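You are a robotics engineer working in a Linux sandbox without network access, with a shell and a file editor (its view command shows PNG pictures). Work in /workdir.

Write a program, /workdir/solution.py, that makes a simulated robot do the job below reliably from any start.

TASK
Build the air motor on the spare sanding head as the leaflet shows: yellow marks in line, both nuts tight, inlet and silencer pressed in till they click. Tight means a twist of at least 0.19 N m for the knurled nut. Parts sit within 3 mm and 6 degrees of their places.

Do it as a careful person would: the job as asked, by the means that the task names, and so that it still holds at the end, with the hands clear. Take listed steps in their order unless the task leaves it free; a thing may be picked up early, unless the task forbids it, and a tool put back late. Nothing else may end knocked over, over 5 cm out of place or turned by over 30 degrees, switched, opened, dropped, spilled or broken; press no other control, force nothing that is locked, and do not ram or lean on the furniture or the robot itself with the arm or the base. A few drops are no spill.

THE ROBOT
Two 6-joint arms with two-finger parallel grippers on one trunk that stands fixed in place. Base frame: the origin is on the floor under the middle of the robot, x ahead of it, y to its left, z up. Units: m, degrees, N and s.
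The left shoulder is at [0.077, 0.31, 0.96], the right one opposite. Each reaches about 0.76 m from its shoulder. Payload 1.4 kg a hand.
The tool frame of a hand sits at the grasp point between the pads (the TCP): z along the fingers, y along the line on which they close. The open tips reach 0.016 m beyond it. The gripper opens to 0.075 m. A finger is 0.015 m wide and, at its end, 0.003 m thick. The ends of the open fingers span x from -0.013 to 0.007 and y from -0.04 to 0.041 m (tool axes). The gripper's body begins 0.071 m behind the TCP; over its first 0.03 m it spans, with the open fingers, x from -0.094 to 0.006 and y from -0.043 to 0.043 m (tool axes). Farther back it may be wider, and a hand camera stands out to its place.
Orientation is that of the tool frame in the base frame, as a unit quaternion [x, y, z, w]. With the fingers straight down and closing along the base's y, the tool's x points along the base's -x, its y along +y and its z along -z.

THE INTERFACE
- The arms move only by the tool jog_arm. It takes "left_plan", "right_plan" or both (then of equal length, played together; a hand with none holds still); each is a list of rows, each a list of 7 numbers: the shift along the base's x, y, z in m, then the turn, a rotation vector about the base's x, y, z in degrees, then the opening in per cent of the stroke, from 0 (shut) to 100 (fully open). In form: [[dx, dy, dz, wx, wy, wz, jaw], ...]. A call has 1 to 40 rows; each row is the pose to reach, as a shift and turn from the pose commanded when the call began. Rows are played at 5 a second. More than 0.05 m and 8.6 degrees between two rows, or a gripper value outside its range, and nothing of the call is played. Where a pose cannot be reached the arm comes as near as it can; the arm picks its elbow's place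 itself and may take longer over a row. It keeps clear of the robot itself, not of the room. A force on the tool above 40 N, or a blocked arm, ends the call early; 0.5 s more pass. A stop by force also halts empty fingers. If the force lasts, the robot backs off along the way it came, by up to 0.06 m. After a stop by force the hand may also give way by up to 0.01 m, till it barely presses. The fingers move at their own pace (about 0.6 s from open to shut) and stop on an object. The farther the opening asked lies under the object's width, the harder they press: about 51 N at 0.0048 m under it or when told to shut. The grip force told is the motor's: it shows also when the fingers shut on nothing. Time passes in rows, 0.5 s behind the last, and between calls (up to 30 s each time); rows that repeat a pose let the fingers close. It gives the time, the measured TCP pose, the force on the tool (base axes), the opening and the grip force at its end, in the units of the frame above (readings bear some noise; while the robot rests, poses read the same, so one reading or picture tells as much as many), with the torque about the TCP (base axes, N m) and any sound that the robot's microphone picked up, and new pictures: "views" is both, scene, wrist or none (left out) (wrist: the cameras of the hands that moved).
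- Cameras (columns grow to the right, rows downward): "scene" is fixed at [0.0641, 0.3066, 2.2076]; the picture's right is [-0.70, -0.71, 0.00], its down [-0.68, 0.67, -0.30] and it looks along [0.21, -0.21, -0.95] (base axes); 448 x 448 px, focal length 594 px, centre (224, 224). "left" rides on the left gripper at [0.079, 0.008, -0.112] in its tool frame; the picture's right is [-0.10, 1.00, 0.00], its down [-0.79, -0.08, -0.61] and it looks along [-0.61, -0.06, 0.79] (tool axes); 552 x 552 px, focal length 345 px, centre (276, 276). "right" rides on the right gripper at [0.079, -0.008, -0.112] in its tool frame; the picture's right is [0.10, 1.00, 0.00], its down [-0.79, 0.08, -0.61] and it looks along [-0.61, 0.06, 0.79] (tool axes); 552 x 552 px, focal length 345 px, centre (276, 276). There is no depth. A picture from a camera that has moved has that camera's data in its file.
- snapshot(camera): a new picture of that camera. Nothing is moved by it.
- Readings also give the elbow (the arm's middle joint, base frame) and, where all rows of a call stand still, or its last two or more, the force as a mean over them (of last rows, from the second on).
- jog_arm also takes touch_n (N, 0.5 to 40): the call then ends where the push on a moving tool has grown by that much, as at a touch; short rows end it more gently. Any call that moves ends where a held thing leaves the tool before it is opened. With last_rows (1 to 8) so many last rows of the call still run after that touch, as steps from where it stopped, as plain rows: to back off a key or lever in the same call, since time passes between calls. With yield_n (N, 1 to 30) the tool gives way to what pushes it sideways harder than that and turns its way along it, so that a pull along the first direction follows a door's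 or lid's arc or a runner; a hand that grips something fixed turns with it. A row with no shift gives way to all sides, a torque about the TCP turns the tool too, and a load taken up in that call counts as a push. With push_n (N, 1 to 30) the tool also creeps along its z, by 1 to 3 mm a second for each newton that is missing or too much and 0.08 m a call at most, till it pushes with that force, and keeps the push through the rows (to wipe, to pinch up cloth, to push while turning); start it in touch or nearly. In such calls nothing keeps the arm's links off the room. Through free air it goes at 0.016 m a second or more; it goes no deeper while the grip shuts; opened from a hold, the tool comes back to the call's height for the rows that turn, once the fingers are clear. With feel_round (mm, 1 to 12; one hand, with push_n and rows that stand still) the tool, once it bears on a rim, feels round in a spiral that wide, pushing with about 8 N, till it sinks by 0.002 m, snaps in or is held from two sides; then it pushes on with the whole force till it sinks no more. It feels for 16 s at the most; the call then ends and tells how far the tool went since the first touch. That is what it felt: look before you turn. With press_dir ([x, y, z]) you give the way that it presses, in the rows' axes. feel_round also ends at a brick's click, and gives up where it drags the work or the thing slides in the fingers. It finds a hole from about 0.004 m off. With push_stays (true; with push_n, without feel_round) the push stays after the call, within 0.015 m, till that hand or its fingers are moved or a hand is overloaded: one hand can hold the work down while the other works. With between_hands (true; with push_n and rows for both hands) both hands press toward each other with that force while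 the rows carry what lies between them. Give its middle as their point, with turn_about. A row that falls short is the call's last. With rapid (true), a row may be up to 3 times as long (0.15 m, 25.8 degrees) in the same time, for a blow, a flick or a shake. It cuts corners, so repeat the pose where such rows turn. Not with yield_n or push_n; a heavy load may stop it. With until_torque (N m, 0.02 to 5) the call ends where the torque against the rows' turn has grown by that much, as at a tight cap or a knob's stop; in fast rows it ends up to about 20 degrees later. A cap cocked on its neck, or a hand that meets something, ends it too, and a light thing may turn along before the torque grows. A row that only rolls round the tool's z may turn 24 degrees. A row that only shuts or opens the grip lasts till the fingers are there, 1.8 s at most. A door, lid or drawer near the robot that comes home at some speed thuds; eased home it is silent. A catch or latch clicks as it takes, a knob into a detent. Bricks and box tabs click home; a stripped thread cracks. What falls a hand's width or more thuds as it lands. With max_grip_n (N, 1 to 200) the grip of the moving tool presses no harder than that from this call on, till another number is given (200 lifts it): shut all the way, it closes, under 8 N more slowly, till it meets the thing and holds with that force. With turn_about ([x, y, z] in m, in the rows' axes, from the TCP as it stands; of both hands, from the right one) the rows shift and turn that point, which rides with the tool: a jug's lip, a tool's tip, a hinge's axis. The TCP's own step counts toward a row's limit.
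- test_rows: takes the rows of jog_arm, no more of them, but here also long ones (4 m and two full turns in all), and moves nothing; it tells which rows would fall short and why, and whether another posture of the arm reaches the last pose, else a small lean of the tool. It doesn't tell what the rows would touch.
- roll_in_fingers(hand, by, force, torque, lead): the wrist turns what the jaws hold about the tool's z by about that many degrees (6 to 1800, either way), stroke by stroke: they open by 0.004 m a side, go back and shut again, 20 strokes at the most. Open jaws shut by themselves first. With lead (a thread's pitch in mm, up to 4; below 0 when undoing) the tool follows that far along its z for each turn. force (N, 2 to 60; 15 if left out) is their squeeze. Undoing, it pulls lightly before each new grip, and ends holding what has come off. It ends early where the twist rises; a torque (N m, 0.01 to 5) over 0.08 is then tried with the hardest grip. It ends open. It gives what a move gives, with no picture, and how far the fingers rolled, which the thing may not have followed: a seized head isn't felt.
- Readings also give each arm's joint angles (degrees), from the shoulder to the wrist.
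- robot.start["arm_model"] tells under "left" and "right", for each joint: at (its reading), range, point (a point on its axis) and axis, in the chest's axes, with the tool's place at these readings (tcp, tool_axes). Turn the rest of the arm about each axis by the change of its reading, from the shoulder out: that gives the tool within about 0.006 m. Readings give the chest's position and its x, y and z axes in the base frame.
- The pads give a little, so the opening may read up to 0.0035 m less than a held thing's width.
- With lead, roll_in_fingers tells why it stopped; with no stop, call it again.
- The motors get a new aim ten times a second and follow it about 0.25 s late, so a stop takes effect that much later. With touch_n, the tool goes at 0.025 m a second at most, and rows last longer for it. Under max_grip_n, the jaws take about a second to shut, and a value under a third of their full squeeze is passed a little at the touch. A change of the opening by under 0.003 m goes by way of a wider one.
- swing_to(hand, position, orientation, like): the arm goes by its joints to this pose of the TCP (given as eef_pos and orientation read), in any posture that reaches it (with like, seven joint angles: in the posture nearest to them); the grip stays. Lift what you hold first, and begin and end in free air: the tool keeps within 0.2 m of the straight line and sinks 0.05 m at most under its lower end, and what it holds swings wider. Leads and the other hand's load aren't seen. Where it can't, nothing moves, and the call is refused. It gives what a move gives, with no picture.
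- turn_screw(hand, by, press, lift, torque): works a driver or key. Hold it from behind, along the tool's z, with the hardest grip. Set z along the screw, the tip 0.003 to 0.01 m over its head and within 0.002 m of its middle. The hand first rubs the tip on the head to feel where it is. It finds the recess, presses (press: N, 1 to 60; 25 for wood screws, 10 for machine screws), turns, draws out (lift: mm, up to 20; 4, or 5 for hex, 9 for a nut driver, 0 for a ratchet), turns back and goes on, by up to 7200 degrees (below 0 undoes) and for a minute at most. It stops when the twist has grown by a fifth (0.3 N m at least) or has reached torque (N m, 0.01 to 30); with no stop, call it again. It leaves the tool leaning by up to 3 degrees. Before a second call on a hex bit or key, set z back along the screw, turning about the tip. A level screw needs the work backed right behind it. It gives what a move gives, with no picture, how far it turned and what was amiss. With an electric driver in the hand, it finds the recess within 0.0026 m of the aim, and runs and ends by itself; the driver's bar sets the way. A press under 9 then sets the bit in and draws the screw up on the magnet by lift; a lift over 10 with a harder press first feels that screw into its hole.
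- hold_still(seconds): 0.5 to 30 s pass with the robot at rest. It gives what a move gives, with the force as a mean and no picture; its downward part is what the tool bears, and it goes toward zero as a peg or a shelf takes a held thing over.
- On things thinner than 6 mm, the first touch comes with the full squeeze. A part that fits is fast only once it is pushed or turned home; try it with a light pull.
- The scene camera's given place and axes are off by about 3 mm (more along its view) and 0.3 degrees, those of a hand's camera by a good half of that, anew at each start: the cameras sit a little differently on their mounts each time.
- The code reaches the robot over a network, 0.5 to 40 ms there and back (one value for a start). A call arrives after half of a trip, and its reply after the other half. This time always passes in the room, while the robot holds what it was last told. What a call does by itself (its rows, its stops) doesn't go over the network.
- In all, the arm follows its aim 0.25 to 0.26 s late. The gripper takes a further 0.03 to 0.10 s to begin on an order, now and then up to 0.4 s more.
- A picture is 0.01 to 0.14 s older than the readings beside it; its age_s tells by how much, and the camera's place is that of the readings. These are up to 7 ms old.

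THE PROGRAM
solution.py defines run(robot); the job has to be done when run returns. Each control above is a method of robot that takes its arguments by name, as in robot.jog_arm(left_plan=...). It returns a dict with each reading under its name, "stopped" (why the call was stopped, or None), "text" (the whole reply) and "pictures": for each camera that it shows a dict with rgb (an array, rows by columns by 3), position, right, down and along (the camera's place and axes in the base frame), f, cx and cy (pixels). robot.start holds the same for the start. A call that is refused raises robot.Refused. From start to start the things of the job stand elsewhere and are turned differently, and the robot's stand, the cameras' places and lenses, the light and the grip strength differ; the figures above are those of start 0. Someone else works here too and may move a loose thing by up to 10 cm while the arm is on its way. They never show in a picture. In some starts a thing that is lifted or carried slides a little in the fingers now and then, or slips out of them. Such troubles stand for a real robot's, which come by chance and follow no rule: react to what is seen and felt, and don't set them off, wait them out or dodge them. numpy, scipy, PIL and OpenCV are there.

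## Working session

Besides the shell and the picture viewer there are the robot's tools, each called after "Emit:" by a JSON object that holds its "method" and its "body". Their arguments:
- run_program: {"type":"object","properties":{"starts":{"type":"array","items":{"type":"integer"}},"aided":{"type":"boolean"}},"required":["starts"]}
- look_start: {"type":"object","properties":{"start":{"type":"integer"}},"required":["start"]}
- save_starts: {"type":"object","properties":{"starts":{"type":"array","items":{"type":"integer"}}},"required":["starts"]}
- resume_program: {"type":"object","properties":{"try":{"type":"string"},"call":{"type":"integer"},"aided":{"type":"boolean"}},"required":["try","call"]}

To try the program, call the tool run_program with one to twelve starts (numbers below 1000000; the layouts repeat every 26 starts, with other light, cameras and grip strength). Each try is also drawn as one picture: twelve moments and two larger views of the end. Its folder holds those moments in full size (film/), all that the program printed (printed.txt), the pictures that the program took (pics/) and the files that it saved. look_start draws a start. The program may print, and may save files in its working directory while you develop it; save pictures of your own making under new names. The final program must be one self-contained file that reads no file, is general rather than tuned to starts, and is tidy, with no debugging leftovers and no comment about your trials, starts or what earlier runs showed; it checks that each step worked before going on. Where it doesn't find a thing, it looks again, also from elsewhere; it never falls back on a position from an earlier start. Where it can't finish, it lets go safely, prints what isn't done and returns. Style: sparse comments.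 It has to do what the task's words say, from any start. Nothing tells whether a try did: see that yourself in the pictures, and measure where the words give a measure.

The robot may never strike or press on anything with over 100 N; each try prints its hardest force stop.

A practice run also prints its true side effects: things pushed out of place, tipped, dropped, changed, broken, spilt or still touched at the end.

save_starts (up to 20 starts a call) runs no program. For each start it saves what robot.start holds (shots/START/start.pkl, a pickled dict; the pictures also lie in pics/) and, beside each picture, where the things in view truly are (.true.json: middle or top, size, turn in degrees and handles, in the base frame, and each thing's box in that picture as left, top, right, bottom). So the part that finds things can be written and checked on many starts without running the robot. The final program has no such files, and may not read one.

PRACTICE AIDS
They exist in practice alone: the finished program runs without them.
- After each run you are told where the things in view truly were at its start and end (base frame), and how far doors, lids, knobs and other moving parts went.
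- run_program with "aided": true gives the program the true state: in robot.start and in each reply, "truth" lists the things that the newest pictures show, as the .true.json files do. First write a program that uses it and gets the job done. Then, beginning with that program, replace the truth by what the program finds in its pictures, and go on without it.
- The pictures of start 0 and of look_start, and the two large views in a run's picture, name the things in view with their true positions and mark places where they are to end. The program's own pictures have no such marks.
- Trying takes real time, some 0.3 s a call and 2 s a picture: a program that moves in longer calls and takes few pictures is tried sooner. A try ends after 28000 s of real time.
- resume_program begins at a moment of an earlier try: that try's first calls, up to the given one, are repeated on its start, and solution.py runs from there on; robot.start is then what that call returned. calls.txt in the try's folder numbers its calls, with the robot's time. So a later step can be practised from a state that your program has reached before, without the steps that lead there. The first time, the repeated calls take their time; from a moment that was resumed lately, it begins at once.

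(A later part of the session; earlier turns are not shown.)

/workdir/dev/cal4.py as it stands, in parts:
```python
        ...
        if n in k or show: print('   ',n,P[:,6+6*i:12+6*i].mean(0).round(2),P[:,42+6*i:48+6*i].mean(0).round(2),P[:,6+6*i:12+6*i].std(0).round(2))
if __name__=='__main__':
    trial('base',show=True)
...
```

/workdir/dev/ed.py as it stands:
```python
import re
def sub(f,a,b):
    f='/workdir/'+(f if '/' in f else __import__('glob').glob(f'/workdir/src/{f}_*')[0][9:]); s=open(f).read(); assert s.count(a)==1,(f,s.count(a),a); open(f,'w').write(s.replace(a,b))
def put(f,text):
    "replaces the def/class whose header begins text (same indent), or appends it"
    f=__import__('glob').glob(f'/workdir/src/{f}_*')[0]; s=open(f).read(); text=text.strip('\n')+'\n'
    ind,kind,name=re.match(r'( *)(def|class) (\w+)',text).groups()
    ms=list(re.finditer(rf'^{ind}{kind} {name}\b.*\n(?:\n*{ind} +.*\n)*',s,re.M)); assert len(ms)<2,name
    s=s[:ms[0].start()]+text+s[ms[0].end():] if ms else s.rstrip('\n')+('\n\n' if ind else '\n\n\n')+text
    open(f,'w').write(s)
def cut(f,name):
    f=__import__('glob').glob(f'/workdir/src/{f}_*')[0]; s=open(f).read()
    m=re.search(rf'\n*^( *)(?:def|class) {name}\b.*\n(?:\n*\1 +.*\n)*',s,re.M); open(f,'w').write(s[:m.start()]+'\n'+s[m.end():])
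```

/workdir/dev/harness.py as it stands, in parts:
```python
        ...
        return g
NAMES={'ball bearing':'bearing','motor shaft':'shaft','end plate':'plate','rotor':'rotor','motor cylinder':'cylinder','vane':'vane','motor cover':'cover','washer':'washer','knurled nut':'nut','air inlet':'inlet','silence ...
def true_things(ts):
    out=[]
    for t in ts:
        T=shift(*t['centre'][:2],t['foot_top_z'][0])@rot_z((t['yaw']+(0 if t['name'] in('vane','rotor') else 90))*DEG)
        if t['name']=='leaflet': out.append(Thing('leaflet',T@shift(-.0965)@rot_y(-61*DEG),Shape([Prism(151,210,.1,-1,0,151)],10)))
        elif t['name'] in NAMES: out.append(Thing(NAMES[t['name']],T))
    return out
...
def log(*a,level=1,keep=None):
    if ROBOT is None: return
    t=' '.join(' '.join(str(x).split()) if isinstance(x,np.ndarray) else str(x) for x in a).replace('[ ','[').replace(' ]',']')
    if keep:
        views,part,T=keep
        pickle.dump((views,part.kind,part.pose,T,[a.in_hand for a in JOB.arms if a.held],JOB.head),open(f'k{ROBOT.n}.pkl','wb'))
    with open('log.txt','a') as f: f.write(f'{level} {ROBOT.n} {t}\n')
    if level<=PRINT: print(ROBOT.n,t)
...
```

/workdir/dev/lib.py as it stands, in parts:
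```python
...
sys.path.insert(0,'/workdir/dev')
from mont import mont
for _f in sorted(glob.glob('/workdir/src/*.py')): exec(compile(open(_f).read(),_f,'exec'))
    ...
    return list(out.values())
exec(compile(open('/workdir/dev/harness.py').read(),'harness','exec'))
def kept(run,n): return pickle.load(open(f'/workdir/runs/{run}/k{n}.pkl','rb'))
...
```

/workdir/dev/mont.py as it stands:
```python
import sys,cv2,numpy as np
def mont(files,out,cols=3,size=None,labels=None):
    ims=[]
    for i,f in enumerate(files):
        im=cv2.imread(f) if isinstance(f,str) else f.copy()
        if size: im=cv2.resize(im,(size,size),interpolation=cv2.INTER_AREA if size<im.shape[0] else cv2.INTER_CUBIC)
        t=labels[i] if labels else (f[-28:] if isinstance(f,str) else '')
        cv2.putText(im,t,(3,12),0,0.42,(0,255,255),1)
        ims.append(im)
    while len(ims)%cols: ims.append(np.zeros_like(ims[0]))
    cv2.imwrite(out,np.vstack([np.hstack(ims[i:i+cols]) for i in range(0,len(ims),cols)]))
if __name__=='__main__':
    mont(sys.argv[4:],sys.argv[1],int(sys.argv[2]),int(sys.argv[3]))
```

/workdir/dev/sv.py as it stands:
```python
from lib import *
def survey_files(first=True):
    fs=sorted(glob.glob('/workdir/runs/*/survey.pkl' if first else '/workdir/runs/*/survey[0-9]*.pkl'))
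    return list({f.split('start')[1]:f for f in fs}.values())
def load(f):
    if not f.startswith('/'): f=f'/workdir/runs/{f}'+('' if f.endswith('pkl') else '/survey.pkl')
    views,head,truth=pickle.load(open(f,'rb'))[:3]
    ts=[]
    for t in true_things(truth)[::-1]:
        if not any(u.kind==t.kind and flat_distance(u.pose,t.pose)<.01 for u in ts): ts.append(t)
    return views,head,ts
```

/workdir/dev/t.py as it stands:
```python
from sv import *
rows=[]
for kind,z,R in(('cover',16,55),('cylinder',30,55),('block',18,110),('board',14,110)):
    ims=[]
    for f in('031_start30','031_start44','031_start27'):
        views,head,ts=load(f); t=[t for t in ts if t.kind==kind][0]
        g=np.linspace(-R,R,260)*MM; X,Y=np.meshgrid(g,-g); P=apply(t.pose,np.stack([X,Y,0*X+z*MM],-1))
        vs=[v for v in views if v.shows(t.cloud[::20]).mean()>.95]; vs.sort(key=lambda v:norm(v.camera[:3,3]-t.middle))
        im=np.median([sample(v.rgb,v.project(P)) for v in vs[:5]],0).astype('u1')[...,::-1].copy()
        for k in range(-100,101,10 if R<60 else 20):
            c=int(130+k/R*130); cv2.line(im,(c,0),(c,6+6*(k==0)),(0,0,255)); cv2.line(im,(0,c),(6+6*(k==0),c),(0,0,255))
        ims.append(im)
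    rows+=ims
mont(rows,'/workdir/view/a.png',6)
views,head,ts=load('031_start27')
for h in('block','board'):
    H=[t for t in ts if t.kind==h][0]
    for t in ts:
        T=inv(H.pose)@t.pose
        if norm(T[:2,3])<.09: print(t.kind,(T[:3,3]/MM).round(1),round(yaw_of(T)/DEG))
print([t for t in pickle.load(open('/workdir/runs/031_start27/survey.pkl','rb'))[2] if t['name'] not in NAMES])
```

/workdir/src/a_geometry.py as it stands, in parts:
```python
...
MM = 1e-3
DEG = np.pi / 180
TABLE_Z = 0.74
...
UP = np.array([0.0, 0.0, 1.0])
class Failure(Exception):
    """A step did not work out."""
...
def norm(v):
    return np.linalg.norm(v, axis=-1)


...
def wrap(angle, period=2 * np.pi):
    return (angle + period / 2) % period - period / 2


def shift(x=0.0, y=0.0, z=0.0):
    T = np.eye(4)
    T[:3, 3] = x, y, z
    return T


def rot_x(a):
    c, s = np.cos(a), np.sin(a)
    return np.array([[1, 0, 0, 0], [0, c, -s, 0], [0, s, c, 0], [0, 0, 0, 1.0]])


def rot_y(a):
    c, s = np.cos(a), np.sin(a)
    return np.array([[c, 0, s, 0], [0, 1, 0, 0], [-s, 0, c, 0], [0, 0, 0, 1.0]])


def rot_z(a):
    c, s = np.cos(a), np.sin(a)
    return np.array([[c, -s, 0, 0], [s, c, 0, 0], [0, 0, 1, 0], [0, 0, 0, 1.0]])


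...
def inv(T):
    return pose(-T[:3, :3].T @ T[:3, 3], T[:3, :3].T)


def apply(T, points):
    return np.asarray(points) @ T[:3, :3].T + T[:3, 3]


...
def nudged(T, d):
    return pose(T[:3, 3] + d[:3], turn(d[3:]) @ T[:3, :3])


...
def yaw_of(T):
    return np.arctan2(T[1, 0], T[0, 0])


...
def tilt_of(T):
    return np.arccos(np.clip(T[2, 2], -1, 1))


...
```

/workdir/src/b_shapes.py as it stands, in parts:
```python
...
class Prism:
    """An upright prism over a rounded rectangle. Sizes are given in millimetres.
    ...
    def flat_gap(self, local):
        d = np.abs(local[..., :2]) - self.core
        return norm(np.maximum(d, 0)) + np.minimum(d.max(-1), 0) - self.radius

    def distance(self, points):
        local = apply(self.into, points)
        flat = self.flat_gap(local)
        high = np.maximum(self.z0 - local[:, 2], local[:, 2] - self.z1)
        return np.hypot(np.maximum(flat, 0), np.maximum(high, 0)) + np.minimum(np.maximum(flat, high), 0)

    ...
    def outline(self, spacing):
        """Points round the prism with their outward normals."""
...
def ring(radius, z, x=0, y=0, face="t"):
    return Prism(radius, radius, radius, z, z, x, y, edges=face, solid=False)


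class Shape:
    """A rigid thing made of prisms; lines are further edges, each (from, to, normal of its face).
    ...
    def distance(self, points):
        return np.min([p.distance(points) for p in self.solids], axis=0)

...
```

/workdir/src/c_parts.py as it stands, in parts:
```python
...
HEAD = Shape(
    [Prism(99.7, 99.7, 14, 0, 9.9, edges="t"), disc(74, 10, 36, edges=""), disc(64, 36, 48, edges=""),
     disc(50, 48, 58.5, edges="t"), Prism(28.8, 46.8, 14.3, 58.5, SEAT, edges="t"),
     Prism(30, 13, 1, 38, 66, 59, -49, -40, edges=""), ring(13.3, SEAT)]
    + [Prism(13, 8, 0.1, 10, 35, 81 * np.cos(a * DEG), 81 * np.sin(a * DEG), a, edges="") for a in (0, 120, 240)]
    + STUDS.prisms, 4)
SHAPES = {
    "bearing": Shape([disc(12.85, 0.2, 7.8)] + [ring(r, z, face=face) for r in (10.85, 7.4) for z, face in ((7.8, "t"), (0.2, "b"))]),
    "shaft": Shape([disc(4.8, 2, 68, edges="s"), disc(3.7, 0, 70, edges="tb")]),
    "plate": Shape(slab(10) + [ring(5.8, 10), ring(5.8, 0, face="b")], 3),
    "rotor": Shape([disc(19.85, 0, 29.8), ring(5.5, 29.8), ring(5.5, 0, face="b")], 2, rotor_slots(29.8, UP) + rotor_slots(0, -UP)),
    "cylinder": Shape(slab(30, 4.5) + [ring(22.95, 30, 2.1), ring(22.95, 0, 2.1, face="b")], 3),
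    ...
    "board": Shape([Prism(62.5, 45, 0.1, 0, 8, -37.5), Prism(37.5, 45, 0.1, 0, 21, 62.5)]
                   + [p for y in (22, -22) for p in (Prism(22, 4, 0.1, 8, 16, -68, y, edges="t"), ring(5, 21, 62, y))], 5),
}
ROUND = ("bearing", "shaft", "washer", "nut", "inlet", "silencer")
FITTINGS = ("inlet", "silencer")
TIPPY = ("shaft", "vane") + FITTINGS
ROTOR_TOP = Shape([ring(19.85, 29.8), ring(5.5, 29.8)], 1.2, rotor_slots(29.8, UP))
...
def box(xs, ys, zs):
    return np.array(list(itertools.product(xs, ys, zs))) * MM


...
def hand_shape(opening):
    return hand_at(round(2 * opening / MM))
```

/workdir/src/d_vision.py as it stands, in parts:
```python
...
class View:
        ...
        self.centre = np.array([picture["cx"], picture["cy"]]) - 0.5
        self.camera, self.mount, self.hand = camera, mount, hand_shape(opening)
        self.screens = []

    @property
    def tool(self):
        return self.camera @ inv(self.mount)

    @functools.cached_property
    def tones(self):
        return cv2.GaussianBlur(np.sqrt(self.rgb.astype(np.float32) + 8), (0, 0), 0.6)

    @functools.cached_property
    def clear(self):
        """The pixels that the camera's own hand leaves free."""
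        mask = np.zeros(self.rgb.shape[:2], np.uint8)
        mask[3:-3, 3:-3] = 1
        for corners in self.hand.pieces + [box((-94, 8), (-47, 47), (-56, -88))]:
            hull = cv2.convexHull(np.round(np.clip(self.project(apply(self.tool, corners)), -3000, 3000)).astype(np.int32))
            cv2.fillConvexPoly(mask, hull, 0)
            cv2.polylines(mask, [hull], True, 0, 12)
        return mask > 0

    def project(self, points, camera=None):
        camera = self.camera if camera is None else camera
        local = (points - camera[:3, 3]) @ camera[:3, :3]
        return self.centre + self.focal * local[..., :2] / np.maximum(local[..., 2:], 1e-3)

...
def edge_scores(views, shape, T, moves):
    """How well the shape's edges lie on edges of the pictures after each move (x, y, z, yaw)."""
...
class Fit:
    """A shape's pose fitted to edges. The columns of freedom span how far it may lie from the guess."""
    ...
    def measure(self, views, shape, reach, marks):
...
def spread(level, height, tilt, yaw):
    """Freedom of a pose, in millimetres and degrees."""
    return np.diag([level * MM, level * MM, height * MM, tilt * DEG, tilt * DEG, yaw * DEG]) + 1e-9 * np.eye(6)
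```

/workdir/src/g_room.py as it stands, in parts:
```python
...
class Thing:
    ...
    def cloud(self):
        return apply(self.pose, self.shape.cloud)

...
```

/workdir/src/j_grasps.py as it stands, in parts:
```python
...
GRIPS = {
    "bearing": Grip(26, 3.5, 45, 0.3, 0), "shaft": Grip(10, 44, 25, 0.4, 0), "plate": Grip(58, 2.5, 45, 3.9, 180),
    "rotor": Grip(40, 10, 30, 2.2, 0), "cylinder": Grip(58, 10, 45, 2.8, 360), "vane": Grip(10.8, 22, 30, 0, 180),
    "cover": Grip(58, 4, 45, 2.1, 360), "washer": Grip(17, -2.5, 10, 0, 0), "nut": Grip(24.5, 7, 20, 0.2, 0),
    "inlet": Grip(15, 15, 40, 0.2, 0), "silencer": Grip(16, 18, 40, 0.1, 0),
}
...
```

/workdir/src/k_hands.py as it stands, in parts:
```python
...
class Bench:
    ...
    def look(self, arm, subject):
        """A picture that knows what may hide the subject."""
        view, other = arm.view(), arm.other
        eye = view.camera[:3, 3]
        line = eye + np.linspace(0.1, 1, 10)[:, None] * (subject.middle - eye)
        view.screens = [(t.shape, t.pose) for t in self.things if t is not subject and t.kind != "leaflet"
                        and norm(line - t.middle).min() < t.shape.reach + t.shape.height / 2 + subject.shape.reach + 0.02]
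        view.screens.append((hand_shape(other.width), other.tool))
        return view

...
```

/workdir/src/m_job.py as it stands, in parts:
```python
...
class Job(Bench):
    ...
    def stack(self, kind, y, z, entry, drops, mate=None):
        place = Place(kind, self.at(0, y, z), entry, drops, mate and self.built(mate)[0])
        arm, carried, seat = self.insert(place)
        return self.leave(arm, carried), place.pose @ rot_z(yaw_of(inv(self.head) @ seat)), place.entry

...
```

View /workdir/view/a.png

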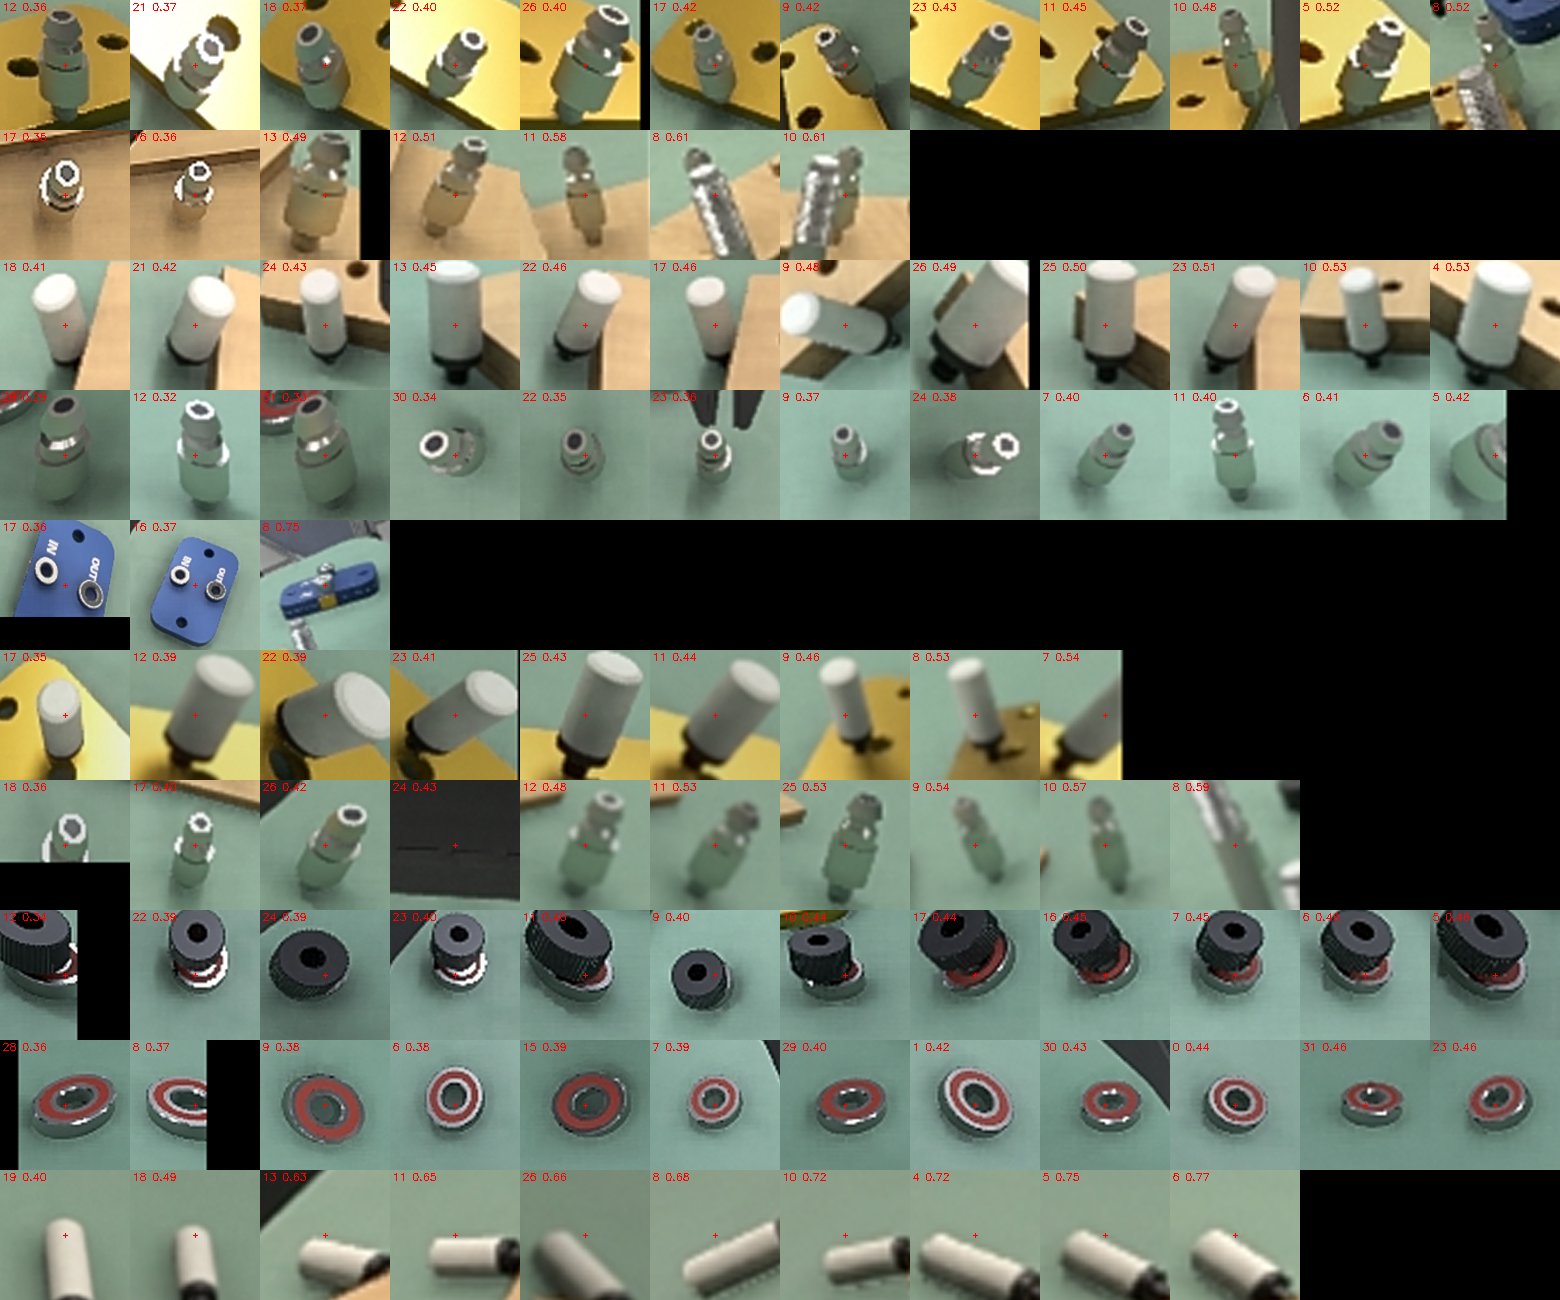

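```bash
cd /workdir/dev; sed -i "s/^from mont import mont/from mont import mont\nif os.path.exists('\/workdir\/view\/a.png') and not os.environ.get('BG'): os.remove('\/workdir\/view\/a.png')/" lib.py; sed -i 's/mean()>.95/mean()>.7/' t.py; python3 t.py
```

```text
block [0. 0. 0.] 0
vane [64.5 22.2  6. ] -90
vane [32.3 21.7  6. ] -90
vane [ 0.  21.2  6. ] -90
vane [-31.3  21.9   6. ] -90
vane [-63.6  21.4   6. ] -90
shaft [ 40.2 -27.7   6. ] 0
board [0. 0. 0.] 0
silencer [65.  55.1  0. ] -75
washer [-68.6 -22.2  16. ] 0
washer [-68.4  21.8  16. ] 0
[{'name': 'leaflet', 'centre': [0.713, 0.032, 0.873], 'size': [0.42, 0.193, 0.265], 'yaw': -100.0, 'tilt': 0, 'foot_top_z': [0.74, 1.005]}]
```

View /workdir/view/a.png

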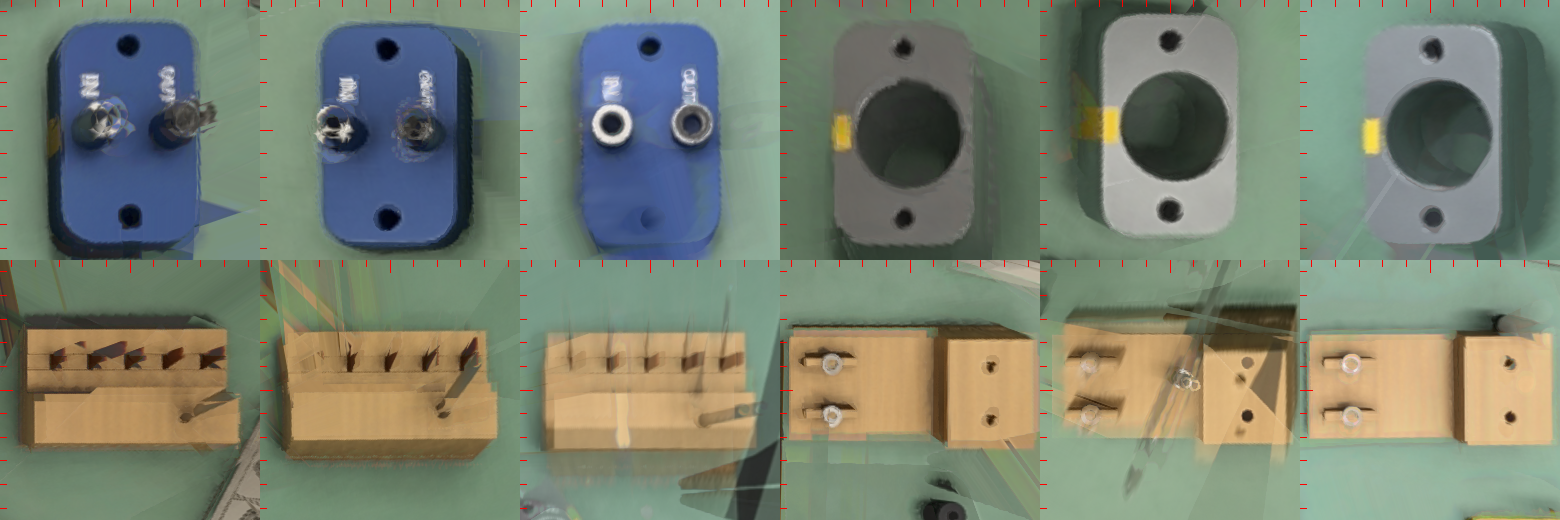

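```bash
cd /workdir/dev; cat > ../src/gg_find.py <<'E'
# ---------------------------------------------------------------- finding the things on the table

TABLE_CHROMA, CELL = -0.2 - 0.13j, 2.5 * MM
# Hue (degrees), saturation and lightness over the table's: the range of each.
MATERIALS = {
    "green": ((-175, -120), (0.16, 0.4), (-1, 0.4)), "wood": ((-68, -45), (0.25, 0.7), (-0.8, 1)),
    "gold": ((-97, -69), (0.25, 9), (-1, 1)), "blue": ((85, 150), (0.15, 9), (-9, 1)),
    "red": ((-28, 20), (0.15, 9), (-9, 1)), "brown": ((-60, -20), (0.3, 9), (-9, -0.45)),
    "black": ((-999, 999), (-1, 0.18), (-9, -0.35)), "white": ((-999, 999), (-1, 0.16), (-0.1, 1)),
    "metal": ((-999, 999), (-1, 0.16), (-0.9, 1)),
}
# How many there are of each, what it is made of, and the height (mm) at which it is looked for.
STOCK = {
    "leaflet": (1, "metal", 0), "block": (1, "wood", 17), "board": (1, "wood", 7), "plate": (2, "gold", 9),
    "cover": (1, "blue", 15), "cylinder": (1, "metal", 29), "rotor": (1, "black", 28), "bearing": (2, "red", 7),
    "nut": (2, "black", 16), "silencer": (1, "white", 45), "shaft": (1, "metal", 66), "vane": (5, "brown", 27),
    "washer": (2, "metal", 1), "inlet": (1, "metal", 38),
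}
SLOTS = {
    ("block", "vane"): [shift(x * MM, 22 * MM, 6 * MM) @ rot_z(90 * DEG) for x in range(-64, 65, 32)],
    ("block", "shaft"): [shift(40 * MM, -27.5 * MM, 6 * MM)],
    ("board", "washer"): [shift(-68 * MM, y * MM, 16 * MM) for y in (22, -22)],
}
# Where a part bears its yellow mark or its lettering.
MARKS = {"cylinder": box((-26.5, -24), (-4, 0, 4), (30,)), "cover": box((-18, -15, 15, 18), (16, 19, 22), (16,))}
TOPPLES = TIPPY + ("rotor", "nut")


def chroma(logs):
    return logs[..., 0] - logs[..., 1] + 1j * (logs[..., 2] - logs[..., 1])


def likeness(logs, material):
    colour, result = chroma(logs), 1.0
    for value, (low, high), soft in zip((np.angle(colour) / DEG, np.abs(colour), logs[..., 1]), MATERIALS[material], (8, 0.08, 0.3)):
        result = result * np.clip(np.minimum(value - low, high - value) / soft + 0.5, 0, 1)
    return result


def lying(shape):
    T = rot_x(90 * DEG) @ shift(z=-shape.height / 2)
    return shift(z=-apply(T, shape.cloud)[:, 2].min()) @ T


class Chart:
    """The table from above, put together from many views. Its green top serves as their white balance."""

    def __init__(self, views):
        self.views, self.things = [], []
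        self.grid = np.stack(np.meshgrid(np.arange(0.1, 0.95, CELL), np.arange(-0.75, 0.75, CELL), TABLE_Z, indexing="ij"), -1)[:, :, 0]
        for view in views:
            logs = 2 * np.log(view.tones[view.clear][::7])
            green = np.abs(chroma(logs) - TABLE_CHROMA) < 0.13
            if green.mean() > 0.05:
                view.balance = np.median(logs[green], axis=0) - [TABLE_CHROMA.real, 0, TABLE_CHROMA.imag]
                view.open, view.screens = view.clear.copy(), []
                self.views.append(view)
        green = cv2.morphologyEx(np.uint8(self.layer("green", 0) > 0.5), cv2.MORPH_OPEN, np.ones((7, 7)))
        if not green.any():
            raise Failure("the table was not found")
        self.table = cv2.fillConvexPoly(0 * green, cv2.convexHull(cv2.findNonZero(green)), 1) > 0

    def average(self, points, measure):
        """A measure of the colour at the points, over the views that show them; near views count more."""
        total, weights = np.zeros(len(points)), np.full(len(points), 0.1)
        for view in self.views:
            columns, rows = np.clip(view.project(points) + 0.5, 0, 2 * view.centre).astype(int).T
            seen = view.open[rows, columns]
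            weight = (0.4 / norm(points[seen] - view.camera[:3, 3])) ** 3
            total[seen] += weight * measure(2 * np.log(view.tones[rows[seen], columns[seen]]) - view.balance)
            weights[seen] += weight
        return total / weights

    def layer(self, material, height):
        """How much each cell looks like the material, at a height over what is known to stand there."""
        values = self.average(self.grid.reshape(-1, 3) + height * UP, lambda logs: likeness(logs, material))
        return values.reshape(self.grid.shape[:2]).astype(np.float32)

    def add(self, thing):
        self.things.append(thing)
        for prism in thing.shape.solids:
            corners = apply(thing.pose, np.vstack([prism.outline(8 * MM)[0] + z * UP for z in (prism.z0, prism.z1)]))
            top = corners[:, 2].max()
            if top > TABLE_Z + 0.033 and thing.kind not in TIPPY:
                for view in self.views:
                    view.open &= ~view.covered([corners], 4)
            elif tilt_of(thing.pose) < 0.1 and thing.kind not in TIPPY + ("washer",):
                over = prism.flat_gap(apply(prism.into @ inv(thing.pose), self.grid)) < 0
                self.grid[over, 2] = np.maximum(self.grid[over, 2], top)

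    def candidates(self, points, material, height, count):
        """Level poses at which a patch of the material has the outline of the points above that height."""
        layer, points = self.layer(material, height), points[points[:, 2] >= height]
        half = int(norm(points[:, :2]).max() / CELL) + 6
        yaws = np.arange(0, 360, 400 / half) * DEG if norm(points[:, :2]).max() > 0.55 * np.ptp(points, axis=0)[:2].min() else [0.0]
        best, best_yaw = np.zeros_like(layer), np.zeros_like(layer)
        for yaw in yaws:
            hull = cv2.convexHull(np.round(16 * (apply(rot_z(yaw), points)[:, 1::-1] / CELL + half)).astype(np.int32))
            inside = cv2.fillConvexPoly(np.zeros((2 * half + 1,) * 2, np.uint8), hull, 1, shift=4)
            around = np.abs(cv2.distanceTransform(1 - inside, cv2.DIST_L2, 3) - 3) < 1.6
            response = self.table * cv2.filter2D(layer, -1, inside / inside.sum() - around / around.sum())
            best_yaw[response > best], best = yaw, np.maximum(best, response)
        peaks = np.argwhere((best == cv2.dilate(best, np.ones((half, half)))) & (best > 0.05))
        peaks = sorted(map(tuple, peaks), key=lambda cell: -best[cell])[:count]
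        return [(best[cell], shift(*self.grid[cell]) @ rot_z(best_yaw[cell])) for cell in peaks]

    def witnesses(self, thing, count=5):
        """The views that show a thing best, each knowing what may hide it."""
        def merit(view):
            columns, rows = np.clip(view.project(thing.cloud[::5]), 0, 2 * view.centre).astype(int).T
            return view.open[rows, columns].mean() / norm(thing.middle - view.camera[:3, 3]) ** 2

        views = sorted((view for view in self.views if merit(view) > 0), key=merit)[-count:]
        for view in views:
            view.screens = screens(view, thing, self.things)
        return views

    def examine(self, kind, T, reach):
        """Fits a thing within reach of T. Returns how well the pictures bear it out, and the thing."""
        thing = Thing(kind, T)
        views, angular = self.witnesses(thing), kind not in ROUND or tilt_of(T) > 1
        ticks = np.linspace(-reach, reach, 9)
        moves = np.array(list(itertools.product(ticks, ticks, [0], ticks[::2] / max(thing.shape.reach, 0.025) if angular else [0])))
        scores = edge_scores(views, thing.shape, T, moves)
        x, y, _, yaw = moves[scores.argmax()]
        fit = Fit(views, thing.shape, T, spread(reach / MM, 0, 0, 8 * angular), (3, 2, 1.5), nudged(T, np.array([x, y, 0, 0, 0, yaw])))
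        thing.pose = fit.pose
        thing.why = scores.max(), fit.support, fit.count  #D
        return fit.support * fit.count / (fit.count + 15), thing

    def orient(self, thing):
        warmth = [self.average(apply(thing.pose @ rot_z(a), MARKS[thing.kind]), lambda logs: logs[:, 0] - logs[:, 2]).mean() for a in (0, np.pi)]
        thing.mark = abs(warmth[0] - warmth[1])  #D
        thing.pose = thing.pose @ rot_z(np.pi * np.argmax(warmth))

    def find(self, kind, count):
        """Adds up to so many things of a kind."""
        shape, (_, material, height), found = SHAPES[kind], STOCK[kind], []
        for holder in self.things:
            for slot in SLOTS.get((holder.kind, kind), ()):
                merit, thing = self.examine(kind, holder.pose @ slot, 1.5 * MM)
                thing.why += (-1,)  #D
                found.append((merit + 0.25, thing))
        stances = [(LEAFLET_LEAN if kind == "leaflet" else np.eye(4), height * MM)] + [(lying(shape), 0.8 * lying(shape)[2, 3])] * (kind in TOPPLES)
        for stance, level in stances:
            for response, place in self.candidates(apply(stance, shape.cloud), material, level, count + 4):
                for flip in (0, np.pi) if kind in ("block", "board", "cylinder") or tilt_of(stance) > 1.5 else (0,):
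                    merit, thing = self.examine(kind, place @ rot_z(flip) @ stance, 4 * MM + 0.03 * shape.reach)
                    thing.why += (response,)  #D
                    found.append((merit + 0.5 * min(response, 0.5), thing))
        self.all = found  #D
        chosen = []
        for merit, thing in sorted(found, key=lambda f: -f[0]):
            if merit > 0.6 and len(chosen) < count and not any(overlap(thing, other) for other in self.things):
                if kind in MARKS:
                    self.orient(thing)
                chosen.append(thing)
                self.add(thing)


def overlap(thing, other):
    """Whether a thing lies for a good part inside another, which is no holder of it."""
    inside = other.shape.distance(apply(inv(other.pose), thing.cloud[::3])) < 0.5 * MM
    return inside.mean() > 0.3 and (other.kind, thing.kind) not in SLOTS
E
cat > t.py <<'E'
from ed import *
put('d','''
    @functools.cached_property
''') if 0 else 0
sub('d','''        mask = np.zeros(self.rgb.shape[:2], np.uint8)
        mask[3:-3, 3:-3] = 1
        for corners in self.hand.pieces + [box((-94, 8), (-47, 47), (-56, -88))]:
            hull = cv2.convexHull(np.round(np.clip(self.project(apply(self.tool, corners)), -3000, 3000)).astype(np.int32))
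            cv2.fillConvexPoly(mask, hull, 0)
            cv2.polylines(mask, [hull], True, 0, 12)
        return mask > 0
''','''        hand = self.covered([apply(self.tool, corners) for corners in self.hand.pieces + [box((-94, 8), (-47, 47), (-56, -88))]], 12)
        return np.pad(~hand[3:-3, 3:-3], 3)

    def covered(self, bodies, border):
        """The pixels on and round convex bodies, each given by its corners."""
        mask = np.zeros(self.rgb.shape[:2], np.uint8)
        for corners in bodies:
            corners = corners[(corners - self.camera[:3, 3]) @ self.camera[:3, 2] > 0.02]
            if len(corners):
                hull = cv2.convexHull(np.round(self.project(corners)).astype(np.int32))
                cv2.fillConvexPoly(mask, hull, 1)
                cv2.polylines(mask, [hull], True, 1, border)
        return mask > 0
''')
cut('d','colours')
sub('c','''ring(5, 21, 62, y))], 5),
}
''','''ring(5, 21, 62, y))], 5),
    "leaflet": Shape([Prism(151, 210, 0.1, -1, 0, 151, edges="t")], 10),
}
LEAFLET_LEAN = shift(-0.073) @ rot_y(-61 * DEG)
''')
put('g','''
def screens(view, subject, things):
    """The shapes and poses of the things that may hide the subject in a view."""
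    eye = view.camera[:3, 3]
    line = eye + np.linspace(0.1, 1, 20)[:, None] * (subject.middle - eye)
    return [(t.shape, t.pose) for t in things if t is not subject and t.kind != "leaflet"
            and norm(line - t.middle).min() < t.shape.reach + t.shape.height / 2 + subject.shape.reach + 0.02]
''')
sub('k','''        eye = view.camera[:3, 3]
        line = eye + np.linspace(0.1, 1, 10)[:, None] * (subject.middle - eye)
        view.screens = [(t.shape, t.pose) for t in self.things if t is not subject and t.kind != "leaflet"
                        and norm(line - t.middle).min() < t.shape.reach + t.shape.height / 2 + subject.shape.reach + 0.02]
        view.screens.append((hand_shape(other.width), other.tool))
''','''        view.screens = screens(view, subject, self.things) + [(hand_shape(other.width), other.tool)]
''')
sub('dev/harness.py',",Shape([Prism(151,210,.1,-1,0,151)],10)","")
E
python3 t.py
cat > det.py <<'E'
"det.py [kinds] files: runs the detector on saved surveys"
from sv import *
def match(t,ts):
    c=[u for u in ts if u.kind==t.kind]
    if not c: return None,None
    u=min(c,key=lambda u:norm(u.middle-t.middle)); sym=GRIPS[t.kind].symmetry if t.kind in GRIPS else 360
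    return (t.middle-u.middle)/MM,(wrap(yaw_of(t.pose)-yaw_of(u.pose),sym*DEG)/DEG if sym else 0)
def one(f):
    views,head,ts=load(f); t0=time.time(); C=Chart(views); C.add(Thing('head',head,HEAD)); out=[]
    for kind,(n,_,_) in STOCK.items():
        C.find(kind,n)
        for m,t in C.all:
            d,a=match(t,ts); out.append((f,kind,m,t in C.things,d,a,t.why,t.pose,getattr(t,'mark',0)))
    return out,time.time()-t0,C.grid[C.table][:,1].max()-head[1,3]
if __name__=='__main__':
    import multiprocessing as mp
    R=mp.Pool(2).map(one,sys.argv[1:] or survey_files()); pickle.dump(R,open('det.pkl','wb')); print(np.round([r[1] for r in R]),np.round([r[2] for r in R],3))
E
cat > dr.py <<'E'
from lib import *
R=[x for r in pickle.load(open('det.pkl','rb')) for x in r[0]]
good=lambda x:x[4] is not None and norm(x[4])<(25 if x[1]=='leaflet' else 6) and abs(x[5])<15 and (tilt_of(x[7])<1.2)
for k in STOCK:
    X=[x for x in R if x[1]==k]; T=[x for x in X if x[3] and good(x)]; F=[x for x in X if x[4] is not None and norm(x[4])>25]
    p=lambda v,q=(0,10,50):np.percentile(v,q).round(2) if len(v) else '-'
    print(k,len(T),'/',STOCK[k][0]*len({x[0] for x in R}),'merit',p([x[2] for x in T]),'edge',p([x[6][0] for x in T],(0,50)),'sup',p([x[6][1] for x in T],(0,50)),'resp',p([x[6][3] for x in T],(0,50)),'err',p([norm(x[4]) for x in T],(50,100)),'| false',p([x[2] for x in F],(90,100)),'edge',p([x[6][0] for x in F],(90,100)),'resp',p([x[6][3] for x in F],(90,100)),*(['mark',p([x[8] for x in T])] if k in MARKS else []))
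    for x in [x for x in X if x[3] and not good(x)][:6]: print('    BAD',x[0].split('/')[-2] if '/' in x[0] else x[0],round(x[2],2),x[4] is not None and x[4].round(),x[5] and round(x[5]),np.round(x[6],2),x[7][:3,3].round(3),round(tilt_of(x[7])/DEG))
E
python3 det.py 031_start27 031_start30 031_start40 031_start44; python3 dr.py
```

```text
[21. 23. 23. 24.] [0.599 0.598 0.6   0.598]
leaflet 1 / 4 merit [0.72 0.72 0.72] edge [0.55 0.55] sup [0.51 0.51] resp [0.44 0.44] err [2.93 2.93] | false [0.24 0.25] edge [0.14 0.15] resp [0.21 0.22]
    BAD 031_start40 0.72 False None [  0.45   0.55 391.     0.39] [0.762 0.037 0.74 ] 61
block 3 / 4 merit [0.85 0.85 0.85] edge [0.57 0.58] sup [0.61 0.61] resp [0.68 0.69] err [2.45 3.37] | false [0.49 0.51] edge [0.25 0.27] resp [0.68 0.68]
    BAD 031_start40 0.94 False None [  0.64   0.7  836.     0.68] [0.6   0.281 0.74 ] 0
board 3 / 4 merit [0.88 0.89 0.93] edge [0.62 0.62] sup [0.64 0.69] resp [0.66 0.68] err [1.75 2.34] | false [0.46 0.46] edge [0.23 0.23] resp [0.64 0.64]
    BAD 031_start40 1.16 False None [   0.72    0.92 1225.      0.66] [ 0.624 -0.262  0.74 ] 0
plate 7 / 8 merit [0.89 0.93 1.05] edge [0.64 0.74] sup [0.66 0.81] resp [0.68 0.81] err [1.33 2.16] | false [0.47 0.57] edge [0.24 0.28] resp [0.15 0.21]
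    BAD 031_start40 1.08 [7. 0. 0.] 1 [  0.81   0.85 869.     0.84] [ 0.418 -0.198  0.74 ] 0
cover 3 / 4 merit [0.9  0.91 0.98] edge [0.64 0.67] sup [0.66 0.73] resp [0.78 0.78] err [0.63 2.44] | false [0.33 0.34] edge [0.21 0.21] resp [0.12 0.12] mark [0.48 0.49 0.51]
    BAD 031_start40 0.96 [5. 3. 0.] 1 [   0.69    0.72 1235.      0.78] [ 0.561 -0.146  0.74 ] 0
cylinder 4 / 4 merit [0.85 0.91 1.05] edge [0.56 0.63] sup [0.61 0.81] resp [0.57 0.7 ] err [2.25 5.11] | false [0.42 0.49] edge [0.16 0.19] resp [0.48 0.53] mark [0.62 0.7  0.99]
rotor 4 / 4 merit [0.75 0.76 0.8 ] edge [0.38 0.44] sup [0.51 0.56] resp [0.69 0.73] err [1.95 3.37] | false [0.54 0.58] edge [0.23 0.26] resp [0.47 0.51]
bearing 7 / 8 merit [0.85 0.87 0.91] edge [0.6  0.65] sup [0.67 0.75] resp [0.28 0.4 ] err [1.47 2.29] | false [0.43 0.45] edge [0.28 0.3 ] resp [0.09 0.1 ]
nut 7 / 8 merit [0.83 0.86 0.9 ] edge [0.6  0.74] sup [0.61 0.68] resp [0.63 0.82] err [1.64 5.57] | false [0.54 0.73] edge [0.28 0.4 ] resp [0.59 0.64]
    BAD 031_start40 0.78 [ 3. -6. -8.] 0 [  0.41   0.55 387.     0.62] [ 0.392 -0.121  0.74 ] 0
silencer 3 / 4 merit [0.87 0.88 0.89] edge [0.53 0.58] sup [0.65 0.66] resp [0.77 0.81] err [1.08 1.13] | false [0.61 0.79] edge [0.34 0.45] resp [0.69 0.74]
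    BAD 031_start40 1.03 [8. 4. 0.] 0 [  0.55   0.8  439.     0.78] [ 0.603 -0.379  0.74 ] 0
shaft 4 / 4 merit [0.9  0.9  0.94] edge [0.61 0.62] sup [0.68 0.72] resp [-1. -1.] err [3.33 3.71] | false [0.66 0.81] edge [0.41 0.55] resp [0.67 0.76]
vane 20 / 20 merit [0.68 0.79 0.91] edge [0.35 0.53] sup [0.46 0.73] resp [-1. -1.] err [3.14 5.41] | false [0.64 0.67] edge [0.13 0.17] resp [0.25 0.37]
washer 5 / 8 merit [0.87 0.9  0.95] edge [0.49 0.61] sup [0.67 0.75] resp [-1. -1.] err [1.13 1.45] | false [0.88 0.94] edge [0.62 0.78] resp [0.64 0.65]
    BAD 031_start40 1.11 [7. 3. 0.] 0 [  0.7    0.91 240.    -1.  ] [ 0.556 -0.238  0.756] 0
    BAD 031_start40 1.08 [8. 3. 0.] 0 [  0.63   0.88 240.    -1.  ] [ 0.555 -0.282  0.756] 0
    BAD 031_start44 0.92 [232. 135.  11.] 0 [  0.78   0.71 240.     0.53] [ 0.501 -0.242  0.767] 0
inlet 0 / 4 merit - edge - sup - resp - err - | false [0.6  0.98] edge [0.33 0.63] resp [0.65 0.72]
    BAD 031_start27 0.6 [313. -85. -15.] 0 [  0.26   0.36 388.     0.57] [ 0.597 -0.162  0.747] 90
    BAD 031_start40 0.64 [279. 164. -15.] 0 [  0.27   0.41 445.     0.55] [ 0.755 -0.215  0.747] 90
```

```bash
cd /workdir/dev; cat > t.py <<'E'
from lib import *
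R=[x for r in pickle.load(open('det.pkl','rb')) for x in r[0]]
for x in R:
    if (x[1]=='inlet' and norm(x[4])<25) or (x[1]=='bearing' and '40' in x[0]) or (x[1]=='inlet' and '27' in x[0]): print(x[0],x[1],round(x[2],2),x[3],x[4].round(),np.round(x[6],2),x[7][:3,3].round(3),round(tilt_of(x[7])/DEG))
E
python3 t.py
```

```text
031_start27 inlet 0.75 False [ 249. -151.    0.] [ 0.38  0.66 47.    0.65] [ 0.554 -0.22   0.74 ] 0
031_start27 inlet 0.5 False [481. 297.  -0.] [  0.24   0.27 182.     0.59] [0.786 0.228 0.74 ] 0
031_start27 inlet 0.51 False [438. 304.   0.] [  0.26   0.28 180.     0.58] [0.743 0.235 0.74 ] 0
031_start27 inlet 0.48 False [453. -38.  -0.] [ 0.16  0.27 91.    0.56] [ 0.758 -0.107  0.74 ] 0
031_start27 inlet 0.49 False [311. -90.   0.] [  0.16   0.25 434.     0.52] [ 0.616 -0.159  0.74 ] 0
031_start27 inlet 0.59 False [511. 289. -15.] [  0.32   0.37 169.     0.71] [0.837 0.214 0.747] 90
031_start27 inlet 0.56 False [506. 292. -15.] [  0.32   0.34 147.     0.71] [0.789 0.228 0.747] 90
031_start27 inlet 0.42 False [ 96. 297.  15.] [  0.2    0.17 457.     0.57] [0.423 0.232 0.777] 90
031_start27 inlet 0.38 False [106. 300.  15.] [  0.15   0.13 391.     0.57] [0.39  0.225 0.777] 90
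031_start27 inlet 0.55 False [312. -84. -15.] [  0.24   0.32 436.     0.57] [ 0.639 -0.149  0.747] 90
031_start27 inlet 0.6 True [313. -85. -15.] [  0.26   0.36 388.     0.57] [ 0.597 -0.162  0.747] 90
031_start27 inlet 0.56 False [224.  86.  -5.] [  0.32   0.33 233.     0.56] [0.533 0.038 0.757] 90
031_start27 inlet 0.44 False [215.  92.  -5.] [  0.27   0.21 162.     0.56] [0.516 0.001 0.757] 90
031_start27 inlet 0.44 False [122. 202.  -5.] [  0.22   0.19 393.     0.56] [0.405 0.133 0.757] 90
031_start27 inlet 0.42 False [119. 203.  -5.] [  0.25   0.18 384.     0.56] [0.446 0.134 0.757] 90
031_start40 bearing 1.03 True [ 2. -0.  0.] [  0.65   0.81 572.     0.48] [0.369 0.139 0.74 ] 0
031_start40 bearing 0.57 False [ 6. -0. -0.] [  0.39   0.52 547.     0.13] [ 0.39  -0.119  0.74 ] 0
```

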